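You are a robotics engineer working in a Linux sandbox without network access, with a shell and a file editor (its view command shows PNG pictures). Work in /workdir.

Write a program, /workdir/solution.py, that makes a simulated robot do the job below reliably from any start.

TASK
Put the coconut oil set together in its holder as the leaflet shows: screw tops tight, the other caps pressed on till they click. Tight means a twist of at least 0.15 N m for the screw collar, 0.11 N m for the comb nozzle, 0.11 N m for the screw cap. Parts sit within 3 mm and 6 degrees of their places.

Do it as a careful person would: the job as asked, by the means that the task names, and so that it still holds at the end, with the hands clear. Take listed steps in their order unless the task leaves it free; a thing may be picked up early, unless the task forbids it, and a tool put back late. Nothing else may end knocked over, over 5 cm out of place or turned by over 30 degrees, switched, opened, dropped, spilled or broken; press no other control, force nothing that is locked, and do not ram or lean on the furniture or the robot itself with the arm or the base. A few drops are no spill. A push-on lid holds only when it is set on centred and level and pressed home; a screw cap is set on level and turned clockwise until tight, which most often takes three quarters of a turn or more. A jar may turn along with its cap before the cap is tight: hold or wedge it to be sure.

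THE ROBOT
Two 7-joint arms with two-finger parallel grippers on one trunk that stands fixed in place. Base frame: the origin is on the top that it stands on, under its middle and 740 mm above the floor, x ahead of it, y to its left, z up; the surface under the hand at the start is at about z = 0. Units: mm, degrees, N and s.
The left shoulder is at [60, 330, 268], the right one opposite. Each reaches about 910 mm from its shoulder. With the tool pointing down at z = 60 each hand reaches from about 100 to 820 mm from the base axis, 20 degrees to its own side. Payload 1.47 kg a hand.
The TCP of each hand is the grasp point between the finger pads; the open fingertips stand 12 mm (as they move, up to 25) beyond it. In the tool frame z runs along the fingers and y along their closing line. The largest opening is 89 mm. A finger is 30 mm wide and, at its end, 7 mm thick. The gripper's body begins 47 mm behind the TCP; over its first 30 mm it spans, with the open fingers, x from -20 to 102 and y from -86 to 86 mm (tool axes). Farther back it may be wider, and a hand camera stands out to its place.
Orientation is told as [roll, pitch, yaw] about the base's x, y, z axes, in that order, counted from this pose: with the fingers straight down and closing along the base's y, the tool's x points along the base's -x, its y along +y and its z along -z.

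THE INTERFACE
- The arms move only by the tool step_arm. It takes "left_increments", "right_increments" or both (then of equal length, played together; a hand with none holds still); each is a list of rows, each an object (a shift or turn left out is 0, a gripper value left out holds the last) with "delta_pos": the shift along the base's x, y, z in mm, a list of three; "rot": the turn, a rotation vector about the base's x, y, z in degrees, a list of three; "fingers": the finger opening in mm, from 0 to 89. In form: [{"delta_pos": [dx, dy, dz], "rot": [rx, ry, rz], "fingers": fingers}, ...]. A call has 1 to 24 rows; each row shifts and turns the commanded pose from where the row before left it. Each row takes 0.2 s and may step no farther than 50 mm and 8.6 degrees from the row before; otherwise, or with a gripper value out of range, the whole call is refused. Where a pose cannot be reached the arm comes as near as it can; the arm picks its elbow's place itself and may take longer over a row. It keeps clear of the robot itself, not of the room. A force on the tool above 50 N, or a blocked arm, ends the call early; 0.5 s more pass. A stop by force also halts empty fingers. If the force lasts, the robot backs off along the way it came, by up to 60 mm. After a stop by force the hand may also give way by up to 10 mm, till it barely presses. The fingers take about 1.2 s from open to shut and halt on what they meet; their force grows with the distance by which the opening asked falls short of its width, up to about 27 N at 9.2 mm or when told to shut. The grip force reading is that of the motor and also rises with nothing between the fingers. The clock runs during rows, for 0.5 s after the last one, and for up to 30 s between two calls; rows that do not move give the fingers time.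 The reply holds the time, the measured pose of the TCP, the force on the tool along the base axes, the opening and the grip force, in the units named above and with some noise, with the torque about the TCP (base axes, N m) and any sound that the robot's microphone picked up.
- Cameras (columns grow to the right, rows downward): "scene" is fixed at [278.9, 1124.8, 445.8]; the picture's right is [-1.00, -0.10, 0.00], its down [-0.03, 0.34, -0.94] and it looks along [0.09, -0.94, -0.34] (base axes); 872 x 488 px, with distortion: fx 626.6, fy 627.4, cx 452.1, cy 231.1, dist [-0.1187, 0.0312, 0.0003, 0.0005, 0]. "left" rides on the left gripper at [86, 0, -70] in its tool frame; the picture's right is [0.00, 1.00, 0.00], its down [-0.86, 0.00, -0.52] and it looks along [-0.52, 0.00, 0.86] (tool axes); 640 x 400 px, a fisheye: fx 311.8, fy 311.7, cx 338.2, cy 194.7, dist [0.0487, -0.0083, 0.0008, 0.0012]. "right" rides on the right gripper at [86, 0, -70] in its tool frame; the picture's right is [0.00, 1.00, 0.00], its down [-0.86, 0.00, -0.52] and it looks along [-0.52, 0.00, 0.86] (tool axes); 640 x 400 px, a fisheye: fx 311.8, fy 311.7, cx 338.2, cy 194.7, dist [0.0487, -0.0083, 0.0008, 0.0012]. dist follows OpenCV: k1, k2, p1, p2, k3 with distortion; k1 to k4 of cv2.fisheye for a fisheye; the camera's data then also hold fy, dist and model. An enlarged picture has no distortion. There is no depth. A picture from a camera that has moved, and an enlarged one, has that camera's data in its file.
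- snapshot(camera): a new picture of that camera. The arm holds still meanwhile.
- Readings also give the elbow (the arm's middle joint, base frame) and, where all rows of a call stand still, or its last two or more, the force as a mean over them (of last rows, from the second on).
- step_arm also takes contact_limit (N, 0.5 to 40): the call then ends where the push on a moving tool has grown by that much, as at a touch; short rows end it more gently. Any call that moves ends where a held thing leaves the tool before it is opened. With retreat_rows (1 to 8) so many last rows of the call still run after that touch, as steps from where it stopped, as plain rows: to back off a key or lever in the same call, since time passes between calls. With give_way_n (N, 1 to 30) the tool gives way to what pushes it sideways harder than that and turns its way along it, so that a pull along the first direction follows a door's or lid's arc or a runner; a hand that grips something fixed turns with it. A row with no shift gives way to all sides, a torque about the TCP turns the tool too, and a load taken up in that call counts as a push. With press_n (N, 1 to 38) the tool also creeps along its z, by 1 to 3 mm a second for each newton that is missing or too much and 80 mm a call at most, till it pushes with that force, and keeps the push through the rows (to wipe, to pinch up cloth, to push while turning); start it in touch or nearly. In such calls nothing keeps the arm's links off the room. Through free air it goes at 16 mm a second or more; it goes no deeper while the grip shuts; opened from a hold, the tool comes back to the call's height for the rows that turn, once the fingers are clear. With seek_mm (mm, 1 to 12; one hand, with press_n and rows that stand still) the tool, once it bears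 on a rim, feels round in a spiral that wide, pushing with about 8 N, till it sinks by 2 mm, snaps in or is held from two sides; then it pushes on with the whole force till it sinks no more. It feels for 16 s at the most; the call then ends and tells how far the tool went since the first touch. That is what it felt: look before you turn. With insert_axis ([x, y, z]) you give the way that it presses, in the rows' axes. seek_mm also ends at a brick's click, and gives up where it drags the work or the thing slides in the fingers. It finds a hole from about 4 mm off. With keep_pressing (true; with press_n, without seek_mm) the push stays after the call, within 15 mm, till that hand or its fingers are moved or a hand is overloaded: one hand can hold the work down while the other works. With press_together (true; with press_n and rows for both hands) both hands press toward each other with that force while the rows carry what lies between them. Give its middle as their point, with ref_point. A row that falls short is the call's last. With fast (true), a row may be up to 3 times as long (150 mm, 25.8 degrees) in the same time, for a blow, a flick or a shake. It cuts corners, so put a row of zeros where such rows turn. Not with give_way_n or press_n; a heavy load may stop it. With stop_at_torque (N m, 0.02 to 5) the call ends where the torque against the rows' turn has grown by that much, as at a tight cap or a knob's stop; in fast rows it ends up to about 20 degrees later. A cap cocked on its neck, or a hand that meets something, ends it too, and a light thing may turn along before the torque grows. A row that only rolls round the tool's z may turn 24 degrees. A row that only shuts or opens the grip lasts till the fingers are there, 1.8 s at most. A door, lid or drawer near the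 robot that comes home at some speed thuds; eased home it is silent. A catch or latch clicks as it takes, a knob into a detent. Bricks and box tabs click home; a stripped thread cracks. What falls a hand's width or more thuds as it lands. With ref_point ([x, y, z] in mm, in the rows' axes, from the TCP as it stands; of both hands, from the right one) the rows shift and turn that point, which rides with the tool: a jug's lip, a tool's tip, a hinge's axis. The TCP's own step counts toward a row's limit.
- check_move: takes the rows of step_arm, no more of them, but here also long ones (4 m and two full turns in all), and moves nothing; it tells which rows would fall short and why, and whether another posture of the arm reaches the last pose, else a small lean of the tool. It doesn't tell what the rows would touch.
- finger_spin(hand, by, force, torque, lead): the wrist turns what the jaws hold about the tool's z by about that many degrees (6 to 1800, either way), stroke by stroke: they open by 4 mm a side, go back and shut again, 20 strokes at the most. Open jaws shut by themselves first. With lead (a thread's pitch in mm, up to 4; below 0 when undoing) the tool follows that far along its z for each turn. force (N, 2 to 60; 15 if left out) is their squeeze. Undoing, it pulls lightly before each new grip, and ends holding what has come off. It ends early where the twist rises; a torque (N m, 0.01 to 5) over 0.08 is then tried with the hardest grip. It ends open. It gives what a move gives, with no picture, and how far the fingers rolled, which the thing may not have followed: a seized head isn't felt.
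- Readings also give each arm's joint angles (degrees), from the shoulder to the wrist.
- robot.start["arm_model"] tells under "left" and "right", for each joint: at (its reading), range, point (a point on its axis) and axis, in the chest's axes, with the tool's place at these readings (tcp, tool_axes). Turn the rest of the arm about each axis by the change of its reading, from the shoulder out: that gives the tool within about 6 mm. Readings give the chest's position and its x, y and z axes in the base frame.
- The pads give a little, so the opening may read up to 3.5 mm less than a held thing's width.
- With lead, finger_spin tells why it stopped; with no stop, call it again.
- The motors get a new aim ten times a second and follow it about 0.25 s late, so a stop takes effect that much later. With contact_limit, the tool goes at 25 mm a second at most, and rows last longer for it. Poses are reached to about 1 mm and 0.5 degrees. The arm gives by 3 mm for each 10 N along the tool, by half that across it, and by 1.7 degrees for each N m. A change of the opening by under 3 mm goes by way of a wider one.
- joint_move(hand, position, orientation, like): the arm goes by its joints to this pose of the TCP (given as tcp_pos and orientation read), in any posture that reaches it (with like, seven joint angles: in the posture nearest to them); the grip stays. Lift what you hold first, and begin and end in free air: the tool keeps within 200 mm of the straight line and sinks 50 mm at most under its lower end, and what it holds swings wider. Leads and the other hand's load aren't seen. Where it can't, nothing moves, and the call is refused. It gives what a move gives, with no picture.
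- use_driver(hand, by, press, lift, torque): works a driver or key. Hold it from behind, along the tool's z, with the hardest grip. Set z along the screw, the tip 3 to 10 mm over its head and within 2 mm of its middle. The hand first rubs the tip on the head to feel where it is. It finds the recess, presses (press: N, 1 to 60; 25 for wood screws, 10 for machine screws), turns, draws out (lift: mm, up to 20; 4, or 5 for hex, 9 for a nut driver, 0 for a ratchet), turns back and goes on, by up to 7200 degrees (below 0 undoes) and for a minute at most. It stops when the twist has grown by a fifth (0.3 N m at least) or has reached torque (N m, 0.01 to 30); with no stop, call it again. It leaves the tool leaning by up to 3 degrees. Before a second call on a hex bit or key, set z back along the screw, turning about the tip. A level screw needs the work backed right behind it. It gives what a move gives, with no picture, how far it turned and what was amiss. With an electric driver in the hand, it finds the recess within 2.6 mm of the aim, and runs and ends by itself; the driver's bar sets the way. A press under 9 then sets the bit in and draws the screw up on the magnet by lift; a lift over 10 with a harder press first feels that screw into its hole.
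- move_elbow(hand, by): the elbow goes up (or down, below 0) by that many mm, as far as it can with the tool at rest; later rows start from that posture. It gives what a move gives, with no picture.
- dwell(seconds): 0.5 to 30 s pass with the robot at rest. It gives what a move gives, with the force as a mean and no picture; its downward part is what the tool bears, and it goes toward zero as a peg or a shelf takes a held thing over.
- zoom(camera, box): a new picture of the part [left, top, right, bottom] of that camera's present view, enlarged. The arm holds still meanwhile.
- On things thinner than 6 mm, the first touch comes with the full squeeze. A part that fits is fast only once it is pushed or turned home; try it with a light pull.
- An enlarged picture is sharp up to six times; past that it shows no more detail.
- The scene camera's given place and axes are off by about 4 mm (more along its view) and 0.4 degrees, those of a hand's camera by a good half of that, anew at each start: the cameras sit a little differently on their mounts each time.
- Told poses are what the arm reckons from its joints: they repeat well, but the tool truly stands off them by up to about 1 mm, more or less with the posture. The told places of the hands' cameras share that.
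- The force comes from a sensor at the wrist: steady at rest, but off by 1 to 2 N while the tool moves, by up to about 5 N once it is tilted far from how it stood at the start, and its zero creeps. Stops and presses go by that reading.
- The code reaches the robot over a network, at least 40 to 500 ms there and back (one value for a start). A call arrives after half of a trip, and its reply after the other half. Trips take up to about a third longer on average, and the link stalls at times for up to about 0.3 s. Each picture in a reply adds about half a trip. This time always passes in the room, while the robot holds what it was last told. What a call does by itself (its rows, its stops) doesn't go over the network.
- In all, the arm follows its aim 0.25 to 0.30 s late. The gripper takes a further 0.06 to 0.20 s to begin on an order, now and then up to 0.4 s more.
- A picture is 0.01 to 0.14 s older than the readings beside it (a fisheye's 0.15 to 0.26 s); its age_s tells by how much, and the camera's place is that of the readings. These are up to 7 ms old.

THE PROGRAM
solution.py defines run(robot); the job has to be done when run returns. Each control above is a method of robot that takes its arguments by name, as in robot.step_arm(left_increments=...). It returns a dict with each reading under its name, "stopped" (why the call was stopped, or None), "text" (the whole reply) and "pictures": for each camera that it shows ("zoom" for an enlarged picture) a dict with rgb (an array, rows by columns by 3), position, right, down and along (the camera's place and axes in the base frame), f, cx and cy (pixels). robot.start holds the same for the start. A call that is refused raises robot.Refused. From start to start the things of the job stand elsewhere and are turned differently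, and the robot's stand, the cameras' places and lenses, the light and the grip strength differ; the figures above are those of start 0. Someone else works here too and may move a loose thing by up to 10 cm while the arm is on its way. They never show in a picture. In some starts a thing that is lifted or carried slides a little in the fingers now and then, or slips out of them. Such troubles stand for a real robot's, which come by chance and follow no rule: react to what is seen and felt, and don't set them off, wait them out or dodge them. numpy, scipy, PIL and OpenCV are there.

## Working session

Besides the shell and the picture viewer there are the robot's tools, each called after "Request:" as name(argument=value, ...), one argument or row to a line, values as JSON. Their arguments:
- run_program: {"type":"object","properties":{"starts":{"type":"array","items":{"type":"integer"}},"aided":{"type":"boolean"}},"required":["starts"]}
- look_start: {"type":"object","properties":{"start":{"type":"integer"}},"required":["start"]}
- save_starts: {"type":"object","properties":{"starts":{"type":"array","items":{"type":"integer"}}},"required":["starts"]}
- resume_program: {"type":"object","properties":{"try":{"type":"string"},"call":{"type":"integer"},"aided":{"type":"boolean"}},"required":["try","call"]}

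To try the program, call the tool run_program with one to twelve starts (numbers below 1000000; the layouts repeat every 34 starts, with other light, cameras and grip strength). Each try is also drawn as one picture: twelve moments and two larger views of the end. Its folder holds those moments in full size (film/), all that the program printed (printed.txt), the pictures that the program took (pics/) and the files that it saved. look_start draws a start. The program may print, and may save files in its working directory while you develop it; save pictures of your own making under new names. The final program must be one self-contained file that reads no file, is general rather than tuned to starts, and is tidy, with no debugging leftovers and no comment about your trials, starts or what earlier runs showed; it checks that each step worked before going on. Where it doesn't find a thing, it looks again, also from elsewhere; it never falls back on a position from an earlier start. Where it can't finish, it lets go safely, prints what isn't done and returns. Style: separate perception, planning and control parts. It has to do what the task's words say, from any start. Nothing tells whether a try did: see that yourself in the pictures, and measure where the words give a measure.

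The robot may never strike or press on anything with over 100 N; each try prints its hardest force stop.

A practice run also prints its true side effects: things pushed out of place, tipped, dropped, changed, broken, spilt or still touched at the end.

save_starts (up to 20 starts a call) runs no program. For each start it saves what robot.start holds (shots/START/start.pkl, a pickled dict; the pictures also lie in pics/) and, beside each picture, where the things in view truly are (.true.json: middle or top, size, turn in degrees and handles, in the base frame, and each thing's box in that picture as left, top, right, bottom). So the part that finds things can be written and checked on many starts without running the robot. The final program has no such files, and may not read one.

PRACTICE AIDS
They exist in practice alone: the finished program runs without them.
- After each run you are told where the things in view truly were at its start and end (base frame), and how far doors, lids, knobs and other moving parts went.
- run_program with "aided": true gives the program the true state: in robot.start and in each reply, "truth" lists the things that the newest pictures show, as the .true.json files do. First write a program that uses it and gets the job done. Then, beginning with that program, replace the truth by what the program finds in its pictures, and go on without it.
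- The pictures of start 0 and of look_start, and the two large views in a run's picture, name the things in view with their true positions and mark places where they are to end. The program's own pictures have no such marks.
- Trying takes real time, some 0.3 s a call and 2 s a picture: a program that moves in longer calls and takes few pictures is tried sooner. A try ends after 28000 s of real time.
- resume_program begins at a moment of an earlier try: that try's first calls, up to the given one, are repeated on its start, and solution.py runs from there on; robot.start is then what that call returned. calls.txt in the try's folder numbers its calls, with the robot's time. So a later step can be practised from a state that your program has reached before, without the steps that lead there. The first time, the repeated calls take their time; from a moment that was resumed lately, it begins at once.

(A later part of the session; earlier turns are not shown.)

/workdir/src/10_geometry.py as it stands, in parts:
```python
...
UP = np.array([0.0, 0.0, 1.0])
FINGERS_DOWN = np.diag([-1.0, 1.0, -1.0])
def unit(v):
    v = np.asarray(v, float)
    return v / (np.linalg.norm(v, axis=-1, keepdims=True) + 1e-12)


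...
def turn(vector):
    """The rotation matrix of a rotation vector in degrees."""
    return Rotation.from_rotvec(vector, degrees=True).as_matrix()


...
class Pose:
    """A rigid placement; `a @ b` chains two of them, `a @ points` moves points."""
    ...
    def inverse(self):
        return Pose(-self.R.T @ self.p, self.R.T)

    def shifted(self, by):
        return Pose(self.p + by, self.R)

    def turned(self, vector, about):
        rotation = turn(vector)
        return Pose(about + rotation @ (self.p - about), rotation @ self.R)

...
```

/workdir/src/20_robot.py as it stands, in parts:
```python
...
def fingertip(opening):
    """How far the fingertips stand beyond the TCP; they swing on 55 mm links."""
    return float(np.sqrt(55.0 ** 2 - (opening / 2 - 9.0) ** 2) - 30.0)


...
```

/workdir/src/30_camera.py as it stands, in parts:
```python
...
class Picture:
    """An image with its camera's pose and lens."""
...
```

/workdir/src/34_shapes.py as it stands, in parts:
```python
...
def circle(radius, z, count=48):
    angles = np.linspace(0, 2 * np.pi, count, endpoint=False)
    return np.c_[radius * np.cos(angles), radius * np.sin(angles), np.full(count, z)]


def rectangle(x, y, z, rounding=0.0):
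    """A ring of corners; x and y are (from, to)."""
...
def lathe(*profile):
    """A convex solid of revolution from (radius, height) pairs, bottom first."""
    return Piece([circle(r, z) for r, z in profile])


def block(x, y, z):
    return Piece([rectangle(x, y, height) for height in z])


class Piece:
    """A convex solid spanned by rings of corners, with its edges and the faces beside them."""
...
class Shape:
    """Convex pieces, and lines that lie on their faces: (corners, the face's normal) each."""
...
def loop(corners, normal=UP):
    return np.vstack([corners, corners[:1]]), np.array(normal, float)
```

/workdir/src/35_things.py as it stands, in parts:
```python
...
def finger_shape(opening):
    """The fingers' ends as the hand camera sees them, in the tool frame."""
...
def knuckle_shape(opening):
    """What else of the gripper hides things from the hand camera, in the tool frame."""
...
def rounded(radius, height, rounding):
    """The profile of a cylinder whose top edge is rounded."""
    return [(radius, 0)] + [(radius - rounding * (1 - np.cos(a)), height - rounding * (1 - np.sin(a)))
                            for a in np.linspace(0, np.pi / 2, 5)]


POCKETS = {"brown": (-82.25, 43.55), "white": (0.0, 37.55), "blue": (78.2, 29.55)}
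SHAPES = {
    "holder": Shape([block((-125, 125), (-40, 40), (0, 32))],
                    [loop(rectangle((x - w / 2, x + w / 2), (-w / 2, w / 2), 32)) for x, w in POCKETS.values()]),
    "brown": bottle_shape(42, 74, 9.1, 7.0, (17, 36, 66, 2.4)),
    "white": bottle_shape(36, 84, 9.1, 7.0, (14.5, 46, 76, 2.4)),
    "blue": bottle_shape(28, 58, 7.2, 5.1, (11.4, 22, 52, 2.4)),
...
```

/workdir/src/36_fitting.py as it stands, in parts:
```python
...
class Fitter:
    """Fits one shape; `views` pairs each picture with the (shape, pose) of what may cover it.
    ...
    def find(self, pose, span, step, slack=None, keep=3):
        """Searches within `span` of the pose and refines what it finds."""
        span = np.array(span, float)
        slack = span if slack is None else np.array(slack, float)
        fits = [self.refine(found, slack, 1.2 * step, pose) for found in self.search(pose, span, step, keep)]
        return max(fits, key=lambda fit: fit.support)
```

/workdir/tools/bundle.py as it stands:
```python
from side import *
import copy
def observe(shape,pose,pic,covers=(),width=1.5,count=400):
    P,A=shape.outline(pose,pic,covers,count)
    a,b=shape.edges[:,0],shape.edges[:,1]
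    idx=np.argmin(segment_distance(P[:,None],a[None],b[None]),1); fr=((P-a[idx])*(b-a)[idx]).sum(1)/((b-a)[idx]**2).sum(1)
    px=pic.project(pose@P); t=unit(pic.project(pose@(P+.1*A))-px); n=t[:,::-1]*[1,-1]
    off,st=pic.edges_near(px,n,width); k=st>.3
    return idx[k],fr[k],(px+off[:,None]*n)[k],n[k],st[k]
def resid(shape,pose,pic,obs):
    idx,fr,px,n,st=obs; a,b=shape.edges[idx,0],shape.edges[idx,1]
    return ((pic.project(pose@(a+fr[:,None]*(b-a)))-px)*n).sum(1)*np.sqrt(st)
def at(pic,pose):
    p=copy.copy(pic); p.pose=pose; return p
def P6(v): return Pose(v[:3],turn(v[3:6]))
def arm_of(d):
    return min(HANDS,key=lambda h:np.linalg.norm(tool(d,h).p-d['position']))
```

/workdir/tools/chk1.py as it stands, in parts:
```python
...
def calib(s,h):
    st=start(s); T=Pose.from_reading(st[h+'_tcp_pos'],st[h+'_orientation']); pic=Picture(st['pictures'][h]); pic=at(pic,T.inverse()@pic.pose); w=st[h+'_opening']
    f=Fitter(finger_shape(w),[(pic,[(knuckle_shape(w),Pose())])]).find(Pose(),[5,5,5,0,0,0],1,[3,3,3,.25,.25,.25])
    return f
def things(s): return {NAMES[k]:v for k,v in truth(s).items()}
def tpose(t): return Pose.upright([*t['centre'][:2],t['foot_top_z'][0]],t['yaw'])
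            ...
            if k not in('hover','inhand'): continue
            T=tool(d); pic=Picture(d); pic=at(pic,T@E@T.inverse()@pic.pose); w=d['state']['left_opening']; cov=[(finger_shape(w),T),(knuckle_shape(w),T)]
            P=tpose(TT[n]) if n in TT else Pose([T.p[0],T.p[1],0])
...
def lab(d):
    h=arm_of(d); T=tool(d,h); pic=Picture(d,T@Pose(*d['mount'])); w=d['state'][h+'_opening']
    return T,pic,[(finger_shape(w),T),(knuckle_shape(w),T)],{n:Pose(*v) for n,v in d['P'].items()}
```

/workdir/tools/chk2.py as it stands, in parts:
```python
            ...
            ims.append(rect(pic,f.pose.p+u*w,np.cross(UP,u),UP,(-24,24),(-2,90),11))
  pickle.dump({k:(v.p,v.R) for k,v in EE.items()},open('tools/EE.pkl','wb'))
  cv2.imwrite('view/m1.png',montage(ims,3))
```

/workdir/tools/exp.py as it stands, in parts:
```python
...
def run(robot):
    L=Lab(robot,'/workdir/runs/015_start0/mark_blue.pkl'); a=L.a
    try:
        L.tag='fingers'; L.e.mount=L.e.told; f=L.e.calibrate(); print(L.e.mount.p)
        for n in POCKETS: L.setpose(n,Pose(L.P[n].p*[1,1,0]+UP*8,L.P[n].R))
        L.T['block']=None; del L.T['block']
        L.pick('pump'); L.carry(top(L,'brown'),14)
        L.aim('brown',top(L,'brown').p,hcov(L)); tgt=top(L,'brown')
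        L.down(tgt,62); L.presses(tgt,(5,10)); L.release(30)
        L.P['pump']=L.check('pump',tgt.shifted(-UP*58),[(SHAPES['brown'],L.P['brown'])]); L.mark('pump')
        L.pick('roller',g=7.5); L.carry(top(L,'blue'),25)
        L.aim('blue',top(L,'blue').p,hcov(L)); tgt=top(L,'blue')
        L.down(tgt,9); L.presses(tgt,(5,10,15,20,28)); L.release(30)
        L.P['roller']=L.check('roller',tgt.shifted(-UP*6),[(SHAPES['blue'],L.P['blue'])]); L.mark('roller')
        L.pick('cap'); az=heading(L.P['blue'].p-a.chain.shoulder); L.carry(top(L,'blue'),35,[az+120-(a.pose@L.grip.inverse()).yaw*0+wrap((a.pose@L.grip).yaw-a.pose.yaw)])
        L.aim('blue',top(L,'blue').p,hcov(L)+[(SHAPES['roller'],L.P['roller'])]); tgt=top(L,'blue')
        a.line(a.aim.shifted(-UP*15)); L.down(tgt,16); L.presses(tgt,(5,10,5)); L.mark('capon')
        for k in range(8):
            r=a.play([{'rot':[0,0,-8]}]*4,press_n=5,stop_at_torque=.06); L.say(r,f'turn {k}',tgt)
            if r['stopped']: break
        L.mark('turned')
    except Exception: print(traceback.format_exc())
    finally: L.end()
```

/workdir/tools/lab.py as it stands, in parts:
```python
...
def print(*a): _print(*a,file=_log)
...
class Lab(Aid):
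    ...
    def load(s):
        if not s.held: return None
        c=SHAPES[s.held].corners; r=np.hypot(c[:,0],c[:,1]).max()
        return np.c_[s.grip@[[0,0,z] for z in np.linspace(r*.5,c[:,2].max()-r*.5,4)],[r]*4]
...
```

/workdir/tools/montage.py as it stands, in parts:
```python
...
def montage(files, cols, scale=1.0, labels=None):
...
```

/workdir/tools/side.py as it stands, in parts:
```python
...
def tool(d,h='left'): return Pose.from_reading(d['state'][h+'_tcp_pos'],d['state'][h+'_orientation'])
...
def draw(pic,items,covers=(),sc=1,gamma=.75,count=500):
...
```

View /workdir/view/m1.png

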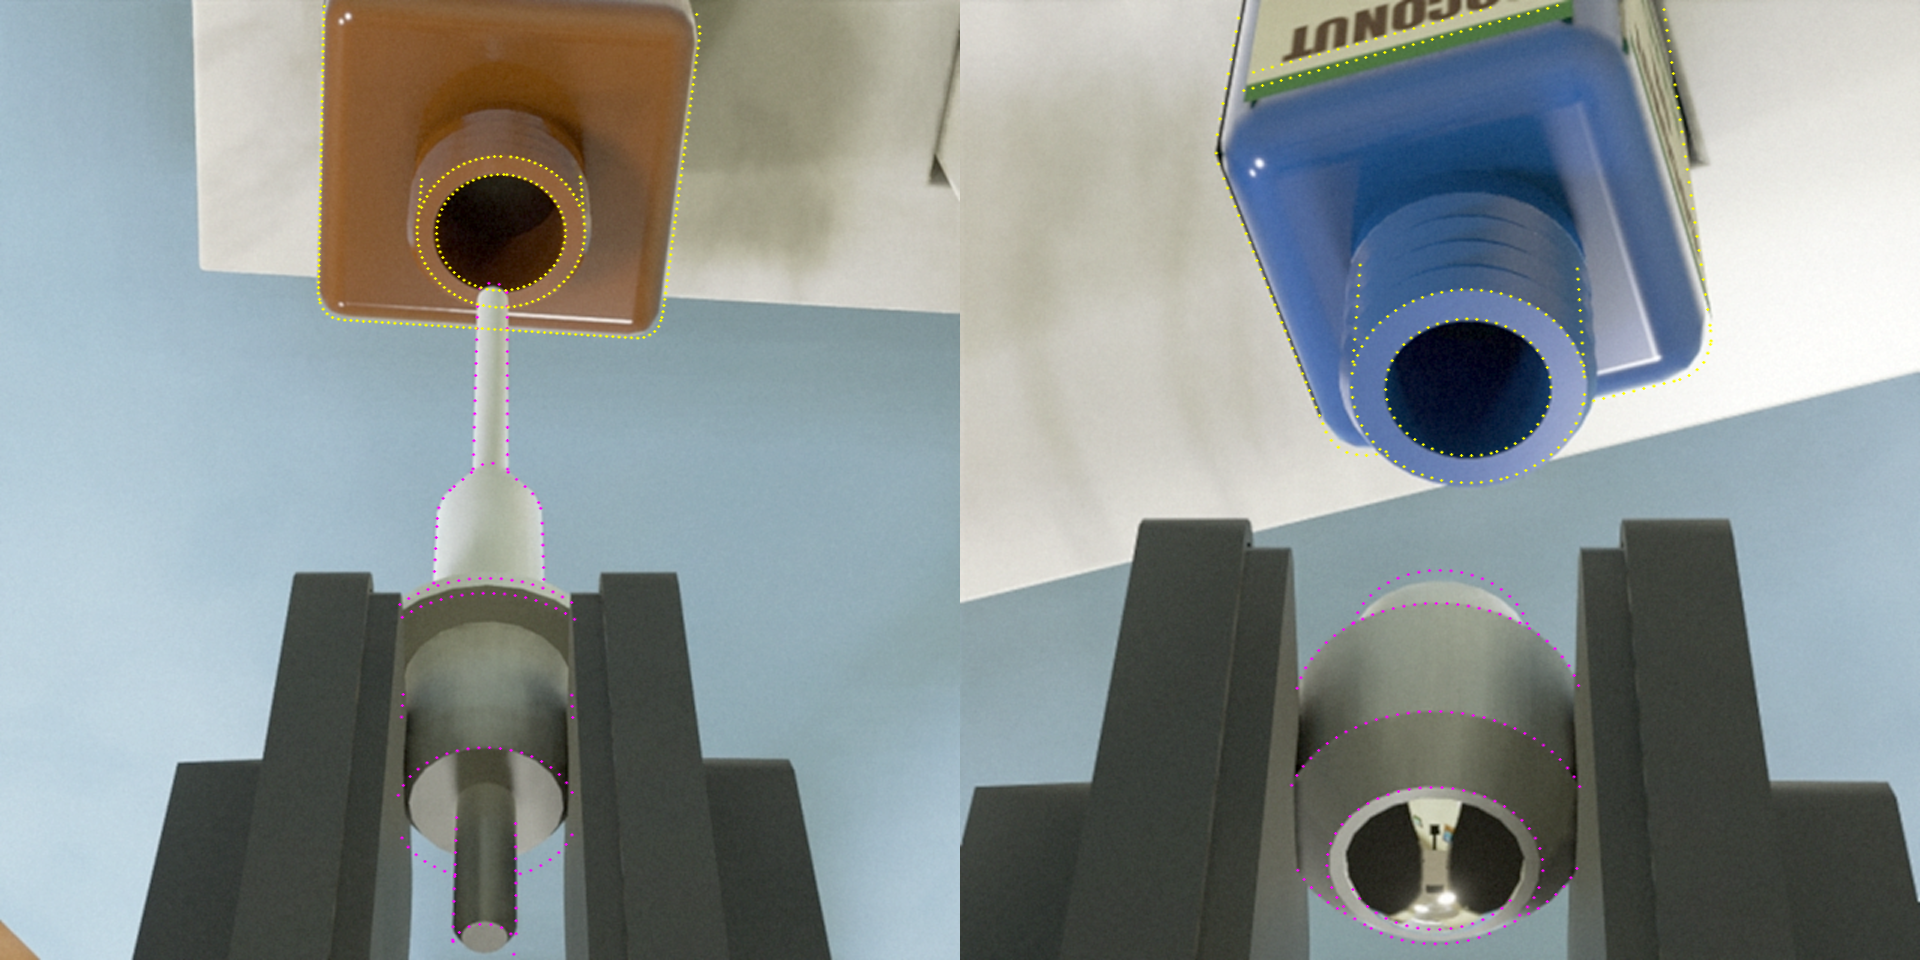

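```bash
cd /workdir && cat > /tmp/t.py <<'E'
import sys; sys.path.insert(0,'tools')
from chk1 import *
D=load('010_start1','012_start9','013_start3'); tags=[n+' side' for n in('brown','blue','pump','roller','collar','nozzle','cap','button')]+['roller below','pump below','collar below','button below']
cv2.imwrite('view/m1.png',montage([np.ascontiguousarray((255*(D[t]['rgb'][:,196:676,::-1]/255.)**.7).astype(np.uint8)) for t in tags],4,1,tags))
E
python3 /tmp/t.py
```

```text
(no output)
```

View /workdir/view/m1.png

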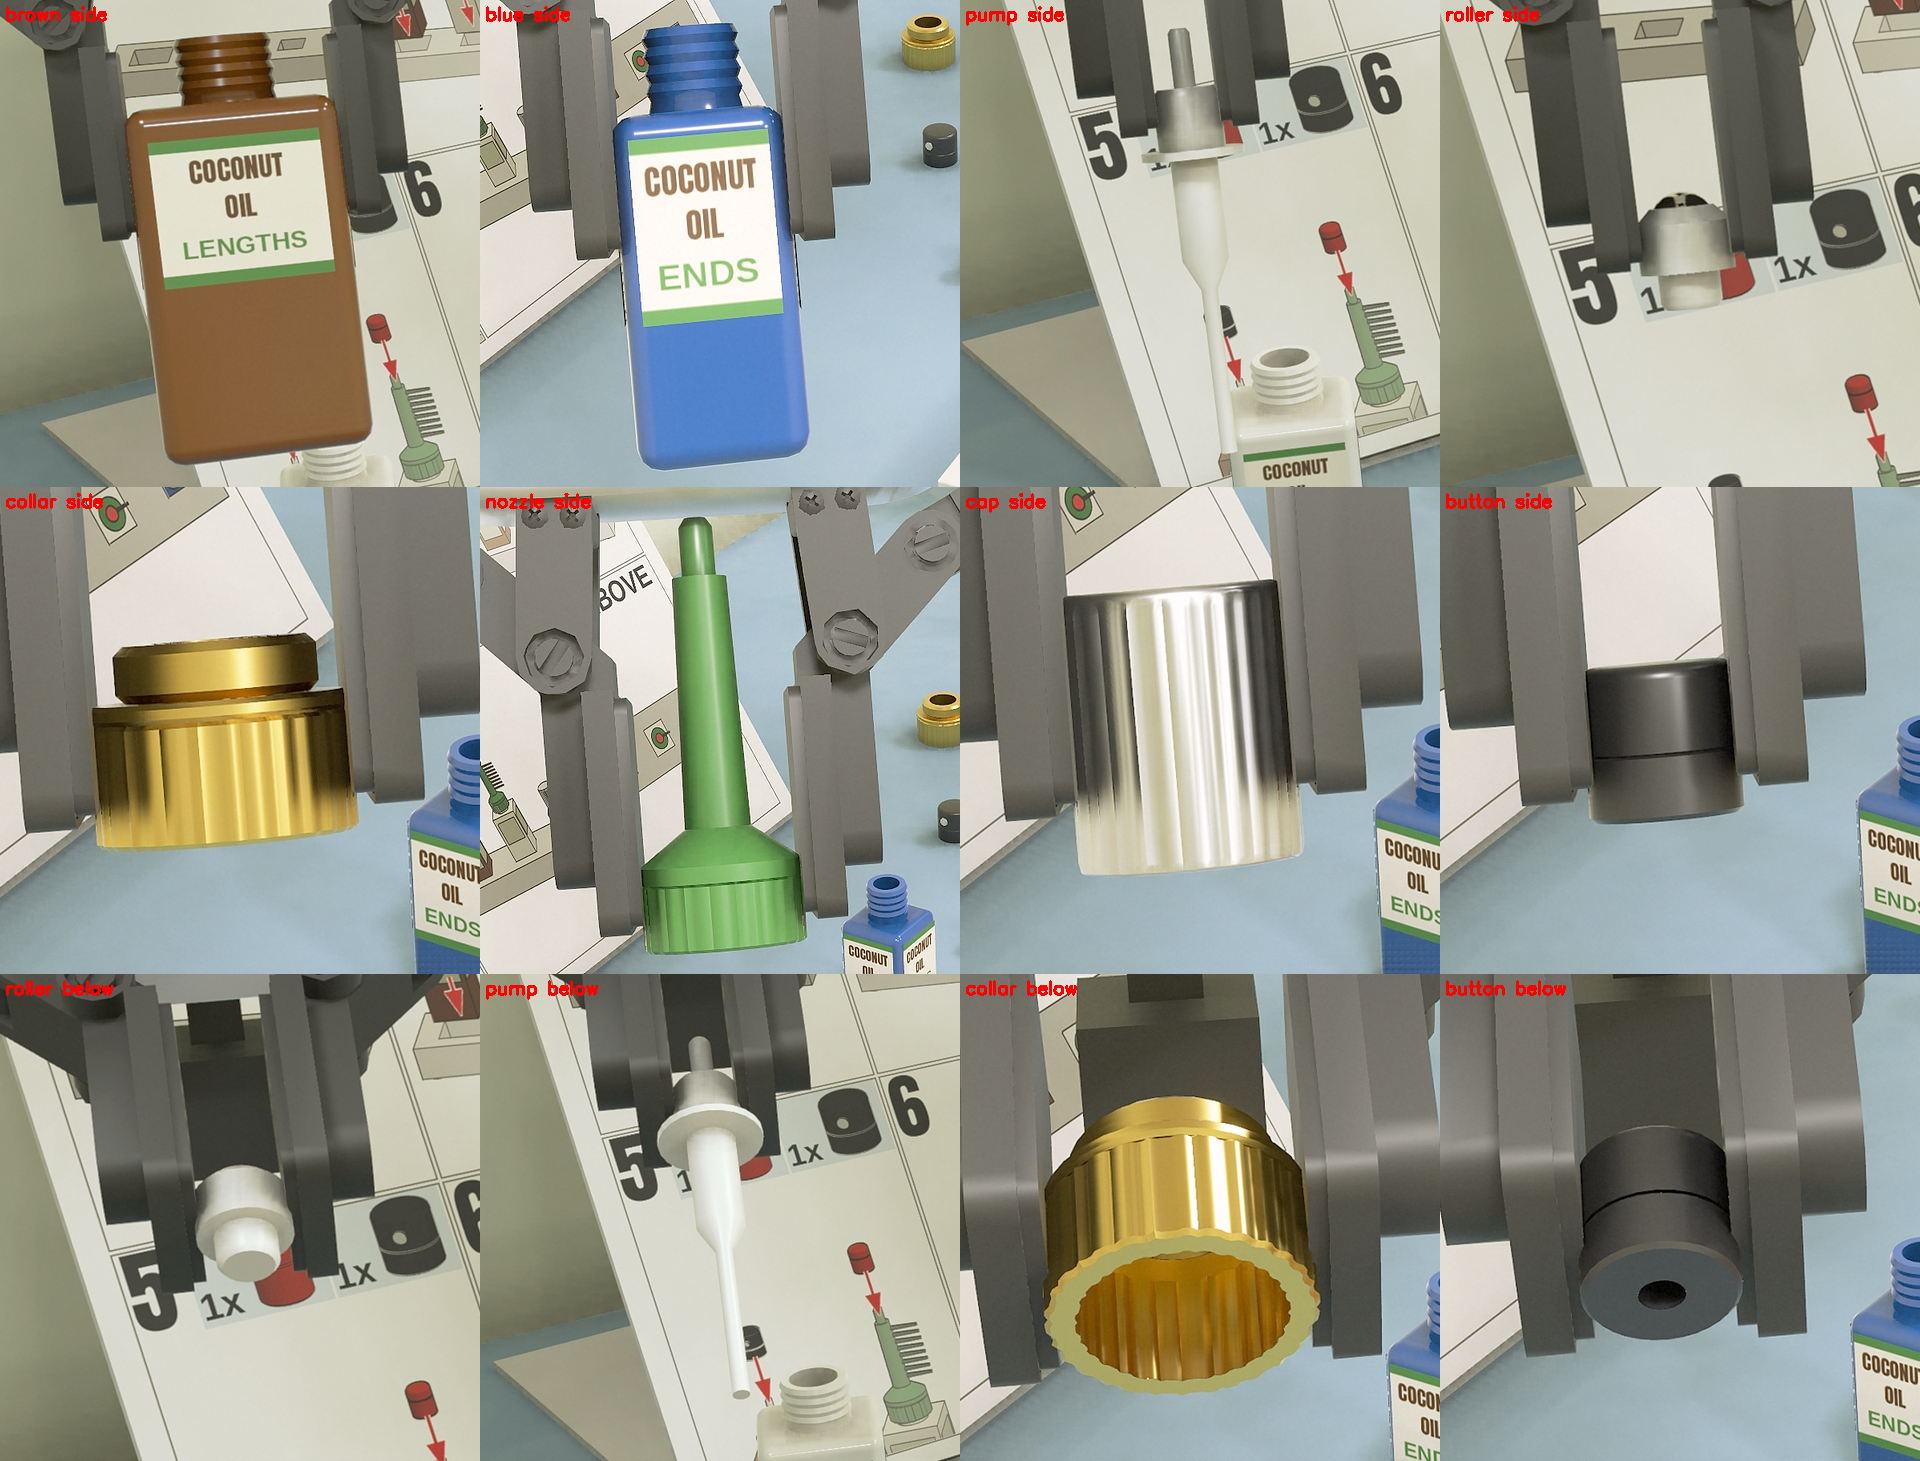

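```bash
cd /workdir && cat > tools/geo.py <<'E'
from chk1 import *
def bott(w,sh,top,lab):
    def f(g):
        rr,neck,bore,off,lw,l0,l1,st,shd=g; half=w/2; b=np.linspace(0.2,np.pi/2,5)
        rings=[(rr*np.sin(a),rr-rr*np.cos(a)) for a in b]; rings+=[(r,shd-z) for r,z in rings[::-1]]
        body=Piece([rectangle((rr-r-half,half+r-rr),(rr-r-half,half+r-rr),z,r) for r,z in rings])
        S=[(turn(UP*a)@[[half+off]*2,[-lw,lw],[z,z]]).T for a in range(0,360,90) for z in(l0,l0+st,l1-st,l1)]
        return Shape([body,lathe((neck,top-1),(neck,top))],[loop(circle(bore,top))]+[(e,unit(e.sum(0)*[1,1,0])) for e in S])
    return f
def rnd(h): return lambda g:Shape([lathe((g[0]-g[2],0),*[(r,max(z,g[2])) for r,z in rounded(g[0],h,g[1])])])
MOD={'brown':(bott(42,74,88,0),[3,9.1,7,.3,17,36,66,2.4,74]),'white':(bott(36,84,98,0),[3,9.1,7,.3,14.5,46,76,2.4,84]),'blue':(bott(28,58,72,0),[3,7.2,5.1,.3,11.4,22,52,2.4,58]),
 'pump':(lambda g:Shape([lathe((g[0],0),(g[0],34)),lathe((g[0],g[1]),(g[2],g[3]),(g[2],58.5)),lathe((g[4],g[5]),(g[4],g[6])),lathe((g[7],59),(g[7],g[8]-g[11]),(g[7]-g[11],g[8])),lathe((g[9],70),(g[9],83-g[10]),(g[9]-g[10],83))]),[1.5,32,4.4,38,9.5,58,59.7,6.2,71.8,2,.5,.2]),
 'roller':(lambda g:Shape([lathe((g[0]-g[1],0),(g[0],g[1]),(g[0],6.5)),lathe((g[2],g[3]),(g[2],g[4]),(g[5],g[6])),lathe(*[(g[7]*np.cos(a),19-g[7]+g[7]*np.sin(a)) for a in np.radians([20,40,55,70,85])])]),[4.8,.7,7.5,6,14,5.2,16.7,5]),
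 'collar':(lambda g:Shape([lathe((g[0],0),(g[0],g[1])),lathe((g[2],12),(g[2],g[3])),lathe((g[4],15.8),(g[4],g[5]),(g[6],21))],[loop(circle(g[7],21))]),[13.3,12.5,13,14.8,10.5,20,9.6,6.9]),
 'nozzle':(lambda g:Shape([lathe((g[0],0),(g[0],g[1]),(g[2],g[3])),lathe((g[4],20),(g[5],g[6])),lathe((g[7],61),(g[7],g[8]),(g[9],72))]),[13.4,14,5.5,20,5.5,4.5,62,2.8,71.2,2]),
 'cap':(rnd(29),[11.6,1.5,.2]),'tip':(rnd(16),[6.5,1.5,.3]),'button':(rnd(16),[8,1.5,.3]),'hood':(rnd(34),[13,1.5,.2])}
V={n:[] for n in MOD}; EE=pickle.load(open('tools/EE.pkl','rb'))
GR={'collar':(27,3),'button':(16,3),'tip':(13,3),'cap':(23,8),'nozzle':(27,4),'blue':(28,36),'white':(36,55),'brown':(42,48),'pump':(12,64),'roller':(15,8),'hood':(26,12)}
for run,s in(('010_start1',1),('012_start9',9),('013_start3',3)):
    TT=things(s); E=calib(s,'left').pose.inverse()
    for tag,d in load(run).items():
        n,k=(tag.split()+[''])[:2]
        if k not in('hover','inhand','side'): continue
        T=tool(d); pic=Picture(d); w=d['state']['left_opening']; P=tpose(TT[n]) if n in TT else Pose([T.p[0],T.p[1],0])
        if n=='nozzle': P=P@Pose([-3.5,0,0])
        if k!='side': pic=at(pic,T@E@T.inverse()@pic.pose)
        if k!='hover': P=T@Pose([-3.5*(n=='nozzle'),0,GR[n][1]+fingertip(GR[n][0])],FINGERS_DOWN)
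        cov=[(finger_shape(w-1.),T),(knuckle_shape(w),T)] if k!='side' else []
        if n=='pump' and k=='hover': cov+=[(Shape([block((-30,30),(-30,30),(0,58))]),P)]
        V[n].append([pic,P,cov,T.R,k,None])
for run in('015_start0','015_start14','016_start0')+tuple(sys.argv[2:]):
    D=load(run)
    for tag,d in D.items():
        n,k=(tag.split()+[''])[1:3]
        if n=='fingers':
            h=arm_of(d); T=tool(d,h); w=d['state'][h+'_opening']; m=T.inverse()@Picture(d).pose
            M=Fitter(finger_shape(w),[(Picture(d,m),[(knuckle_shape(w),Pose())])]).find(Pose(),(6,6,6,0,0,0),.8,(4,4,4,.15,.15,.15)).pose.inverse()@m; continue
        if run<'016': d['mount']=M.p,M.R
        T,pic,cov,P=lab(d)
        if k=='hover': V[n].append([pic,P[n],cov+([(Shape([block((-30,30),(-30,30),(0,58))]),P[n])] if n=='pump' else []),T.R,'cal',None])
        if k=='aim':
            H=T@Pose(*d['grip']); V[n].append([pic,H,cov,T.R,'inhand',None]); o={'pump':'brown','roller':'blue'}.get(n)
            if o: V[o].append([pic,P[o],cov+[(SHAPES[n],H),(SHAPES['holder'],P['holder'])],T.R,'cal',None])
ims=[]
for n in sys.argv[1].split(','):
    mk,g0=MOD[n]; g0=np.array(g0,float); g=g0.copy(); views=V[n]
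    for v in views:
        pic,P,cov,R,k,_=v; big=k=='side'; F=Fitter(mk(g),[(pic,cov)],R)
        v.append(F.find(P,[0,9,9,0,0,0] if big else [4,3,0,0,0,0],.6,[9,9,9,1,1,.5*(n in POCKETS)] if big else [4,3,.5,0,0,2*(n in POCKETS)]).pose)
    x=np.r_[g,np.zeros(6*len(views))]; G=len(g)
    sig=np.array([[20,20,20,2,2,2] if v[4]=='side' else [3,3,.5 if v[4]=='cal' else 1.5,.4,.4,2] for v in views])
    def pose(x,i): return views[i][6].turned(x[G+6*i+3:G+6*i+6],views[i][6].p).shifted(x[G+6*i:G+6*i+3])
    def F(x):
        sh=mk(x[:G]); r=np.concatenate([resid(sh,pose(x,i),v[0],v[5]) for i,v in enumerate(views)])
        u=x[G:].reshape(-1,6).copy(); u[:,2]+=[(v[6].p-v[1].p)[2]*(v[4]!='side') for v in views]
        return np.r_[np.sign(r)*SC*np.sqrt(np.log1p((r/SC)**2))/2,(u/sig).ravel()*2,(x[:G]-g0)*1.5]
    for width,SC in((6,3),(4,2),(2.5,1.2),(1.5,.7)):
        sh=mk(x[:G])
        for i,v in enumerate(views): v[5]=observe(sh,pose(x,i),v[0],v[2],width,300)
        x=least_squares(F,x,max_nfev=6).x
    print(n,g0,'\n   ->',x[:G]); sh=mk(x[:G])
    for i,v in enumerate(views):
        r=resid(sh,pose(x,i),v[0],v[5]); print('     ',v[4],len(r),round(1.48*np.median(np.abs(r)),2),(pose(x,i).p-v[1].p)@v[3])
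        if v[4]=='side': ims.append(draw(v[0],[(sh,pose(x,i))],count=250)[:,196:676])
cv2.imwrite(f'view/g_{sys.argv[1][:3]}.png',montage(ims,4))
E
(python3 tools/geo.py brown,white,blue > /tmp/a.txt 2>&1 &) ; python3 tools/geo.py pump,roller,collar,nozzle,cap,tip,button,hood; sleep 5; cat /tmp/a.txt
```

```text
pump [ 1.5 32.   4.4 38.   9.5 58.  59.7  6.2 71.8  2.   0.5  0.2] 
   -> [ 1.56 32.06  4.45 37.97  9.56 59.33 59.35  5.26 71.49  2.02  0.59  0.01]
      hover 150 0.34 [-0.39  1.63 -0.12]
      inhand 133 0.34 [-1.37  0.93  0.29]
      side 207 0.37 [15.94 -0.5   2.29]
      cal 163 0.44 [-0.44  0.38  0.01]
      inhand 158 0.3 [-0.49 -0.06  0.16]
roller [ 4.8  0.7  7.5  6.  14.   5.2 16.7  5. ] 
   -> [ 4.74  0.85  7.42  6.02 14.09  5.02 16.63  5.06]
      hover 162 0.2 [-1.19  0.82  0.14]
      inhand 130 0.37 [-1.91  0.53 -0.24]
      side 163 0.4 [ 4.81 -0.24  0.86]
      cal 167 0.24 [-0.58 -0.55  0.04]
      inhand 142 0.33 [-0.01  0.02  0.26]
collar [13.3 12.5 13.  14.8 10.5 20.   9.6  6.9] 
   -> [13.1  12.72 13.06 14.91 10.56 19.89  9.57  6.87]
      hover 246 0.49 [-0.8   0.48  0.19]
      inhand 217 0.53 [-0.72  0.78  0.39]
      side 224 0.5 [-9.18 -2.55  1.01]
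nozzle [13.4 14.   5.5 20.   5.5  4.5 62.   2.8 71.2  2. ] 
   -> [13.48 13.9   5.45 19.83  5.48  4.49 62.04  2.78 70.48  1.83]
      hover 242 0.51 [-1.45  0.31 -0.23]
      inhand 196 0.52 [-1.35  0.43 -0.  ]
      side 253 0.27 [-11.41  -2.45  -0.08]
      hover 238 0.37 [-0.42 -0.53 -0.28]
cap [11.6  1.5  0.2] 
   -> [11.51  1.32 -0.02]
      hover 182 0.38 [-1.15  1.03  0.43]
      inhand 157 0.32 [-0.    0.75 -1.67]
      side 198 0.56 [ 0.96 -2.48 -0.17]
tip [6.5 1.5 0.3] 
   -> [ 6.33  1.38 -0.  ]
      hover 300 0.76 [-0.52  0.22 -0.32]
      inhand 204 0.44 [-0.95  1.04 -0.01]
      side 296 0.36 [ 0.96 -2.67 -0.04]
button [8.  1.5 0.3] 
   -> [7.91 0.93 0.46]
      hover 292 0.25 [-0.29  0.85 -0.19]
      inhand 200 0.38 [-0.3   0.99  0.32]
      side 219 0.42 [15.91 -2.54 -4.51]
hood [13.   1.5  0.2] 
   -> [13.16  1.07 -0.01]
      hover 207 0.43 [ 0.27 -0.82 -0.71]
      inhand 156 0.21 [ 0.11  0.01 -0.3 ]
      side 218 0.29 [4.4  0.55 1.49]
```

```bash
cd /workdir; ls -la . src tools runs; wc -l src/* tools/*; cat /tmp/a.txt
```

```text
.:
total 100
drwxr-xr-x  9 agent agent  4096 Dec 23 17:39 .
drwxr-xr-x 22 root  root   4096 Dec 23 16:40 ..
drwxr-xr-x  2 agent agent  4096 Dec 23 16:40 pics
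drwxr-xr-x 20 agent agent  4096 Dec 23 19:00 runs
drwxr-xr-x 35 agent agent  4096 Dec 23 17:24 shots
-rw-r--r--  1 agent agent 57389 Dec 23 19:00 solution.py
drwxr-xr-x  2 agent agent  4096 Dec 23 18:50 src
drwxr-xr-x  3 agent agent  4096 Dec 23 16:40 start0
drwxr-xr-x  3 agent agent  4096 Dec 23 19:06 tools
drwxr-xr-x  2 agent agent  4096 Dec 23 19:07 view

runs:
total 80
drwxr-xr-x 20 agent agent 4096 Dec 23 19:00 .
drwxr-xr-x  9 agent agent 4096 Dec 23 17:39 ..
drwxr-xr-x  4 agent agent 4096 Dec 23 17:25 003_start1
drwxr-xr-x  4 agent agent 4096 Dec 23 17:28 004_start1
drwxr-xr-x  4 agent agent 4096 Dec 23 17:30 005_start1
drwxr-xr-x  4 agent agent 4096 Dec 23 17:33 006_start1
drwxr-xr-x  4 agent agent 4096 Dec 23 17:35 007_start20
drwxr-xr-x  4 agent agent 4096 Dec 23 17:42 008_start1
drwxr-xr-x  4 agent agent 4096 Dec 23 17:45 009_start1
drwxr-xr-x  4 agent agent 4096 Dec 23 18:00 010_start1
drwxr-xr-x  4 agent agent 4096 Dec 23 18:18 011_start1
drwxr-xr-x  4 agent agent 4096 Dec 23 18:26 012_start9
drwxr-xr-x  4 agent agent 4096 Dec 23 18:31 013_start3
drwxr-xr-x  4 agent agent 4096 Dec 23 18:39 014_start0
drwxr-xr-x  4 agent agent 4096 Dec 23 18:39 014_start12
drwxr-xr-x  4 agent agent 4096 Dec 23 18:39 014_start20
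drwxr-xr-x  4 agent agent 4096 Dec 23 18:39 014_start9
drwxr-xr-x  4 agent agent 4096 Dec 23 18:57 015_start0
drwxr-xr-x  4 agent agent 4096 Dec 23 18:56 015_start14
drwxr-xr-x  4 agent agent 4096 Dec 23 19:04 016_start0

src:
total 76
drwxr-xr-x 2 agent agent 4096 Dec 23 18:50 .
drwxr-xr-x 9 agent agent 4096 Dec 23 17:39 ..
-rw-r--r-- 1 agent agent  293 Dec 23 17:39 00_head.py
-rw-r--r-- 1 agent agent 4858 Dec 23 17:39 10_geometry.py
-rw-r--r-- 1 agent agent 7288 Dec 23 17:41 20_robot.py
-rw-r--r-- 1 agent agent 6022 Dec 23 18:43 30_camera.py
-rw-r--r-- 1 agent agent 5119 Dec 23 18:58 34_shapes.py
-rw-r--r-- 1 agent agent 3581 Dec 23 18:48 35_things.py
-rw-r--r-- 1 agent agent 4934 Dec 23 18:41 36_fitting.py
-rw-r--r-- 1 agent agent 8338 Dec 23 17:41 50_planning.py
-rw-r--r-- 1 agent agent 3911 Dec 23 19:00 60_control.py
-rw-r--r-- 1 agent agent 1496 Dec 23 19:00 62_eye.py

tools:
total 108
drwxr-xr-x 3 agent agent 4096 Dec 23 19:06 .
drwxr-xr-x 9 agent agent 4096 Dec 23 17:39 ..
-rw-r--r-- 1 agent agent  641 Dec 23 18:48 EE.pkl
drwxr-xr-x 2 agent agent 4096 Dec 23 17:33 __pycache__
-rw-r--r-- 1 agent agent 2905 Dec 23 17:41 aid.py
-rw-r--r-- 1 agent agent  319 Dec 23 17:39 build.py
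-rw-r--r-- 1 agent agent  862 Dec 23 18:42 bundle.py
-rw-r--r-- 1 agent agent  842 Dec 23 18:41 cal1.py
-rw-r--r-- 1 agent agent 1885 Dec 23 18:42 cal2.py
-rw-r--r-- 1 agent agent 2711 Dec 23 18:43 cal3.py
-rw-r--r-- 1 agent agent 2619 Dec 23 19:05 chk1.py
-rw-r--r-- 1 agent agent 1504 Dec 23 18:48 chk2.py
-rw-r--r-- 1 agent agent  555 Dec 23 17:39 dev.py
-rw-r--r-- 1 agent agent 1627 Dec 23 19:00 exp.py
-rw-r--r-- 1 agent agent 5254 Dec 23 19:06 geo.py
-rw-r--r-- 1 agent agent 1693 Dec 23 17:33 kin0.py
-rw-r--r-- 1 agent agent 7011 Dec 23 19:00 lab.py
-rw-r--r-- 1 agent agent 2671 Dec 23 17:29 lib0.py
-rw-r--r-- 1 agent agent  843 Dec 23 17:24 montage.py
-rw-r--r-- 1 agent agent  442 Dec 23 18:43 mounts.pkl
-rw-r--r-- 1 agent agent  442 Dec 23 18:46 mounts2.pkl
-rw-r--r-- 1 agent agent 1043 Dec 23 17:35 ortho.py
-rw-r--r-- 1 agent agent 1173 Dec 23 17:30 rectify.py
-rw-r--r-- 1 agent agent   66 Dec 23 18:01 shape.py
-rw-r--r-- 1 agent agent 1645 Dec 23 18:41 side.py
     12 src/00_head.py
    145 src/10_geometry.py
    134 src/20_robot.py
     99 src/30_camera.py
     98 src/34_shapes.py
     62 src/35_things.py
     86 src/36_fitting.py
    164 src/50_planning.py
     97 src/60_control.py
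     34 src/62_eye.py
      4 tools/EE.pkl
      0 tools/__pycache__
     45 tools/aid.py
      6 tools/build.py
     17 tools/bundle.py
     17 tools/cal1.py
     32 tools/cal2.py
     40 tools/cal3.py
     33 tools/chk1.py
     24 tools/chk2.py
     12 tools/dev.py
     25 tools/exp.py
     65 tools/geo.py
     30 tools/kin0.py
     88 tools/lab.py
     49 tools/lib0.py
     16 tools/montage.py
      0 tools/mounts.pkl
      1 tools/mounts2.pkl
     18 tools/ortho.py
     18 tools/rectify.py
      2 tools/shape.py
     25 tools/side.py
   1498 total
brown [ 3.   9.1  7.   0.3 17.  36.  66.   2.4 74. ] 
   -> [ 4.05  9.34  7.14  0.4  17.   36.96 66.95  2.45 73.8 ]
      hover 271 0.22 [-1.33  0.63  0.19]
      inhand 242 0.16 [-1.52  0.54 -0.53]
      side 290 0.38 [ 5.82 -0.29  0.47]
      cal 271 0.19 [-0.28  0.11  0.13]
      inhand 248 0.23 [ 1.88 -0.   -0.61]
      cal 273 0.42 [ 0.56  0.58 -0.34]
      inhand 248 0.22 [-0.67  0.12 -0.95]
      cal 309 0.57 [0.91 1.09 0.36]
white [ 3.   9.1  7.   0.3 14.5 46.  76.   2.4 84. ] 
   -> [ 3.77  9.36  7.15  0.3  14.5  46.84 76.75  2.39 83.97]
      hover 256 0.21 [-1.58  0.29  0.01]
      hover 272 0.16 [-1.99  0.33  0.63]
      inhand 237 0.2 [-0.93  0.71 -0.48]
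      side 285 0.18 [5.7  0.02 0.95]
      cal 270 0.18 [-0.2  -0.02 -0.23]
      inhand 244 0.18 [ 1.83 -0.33 -0.52]
      cal 266 0.23 [ 0.27  0.65 -0.5 ]
      inhand 279 0.18 [ 0.12  0.07 -1.11]
blue [ 3.   7.2  5.1  0.3 11.4 22.  52.   2.4 58. ] 
   -> [ 3.46  7.34  5.14 -0.21 11.45 22.42 52.9   2.45 57.22]
      hover 269 0.45 [-0.9   0.67 -0.03]
      inhand 240 0.33 [-1.29  0.76  0.11]
      side 255 0.37 [-5.21 -2.18 -1.54]
      cal 265 0.46 [-0.02 -0.39 -0.17]
      inhand 212 0.37 [ 1.16 -0.14 -0.06]
      cal 262 0.38 [-0.66 -0.28  0.04]
      inhand 216 0.39 [-1.76  0.04 -0.52]
      cal 270 0.28 [-0.82  0.83  0.06]
```

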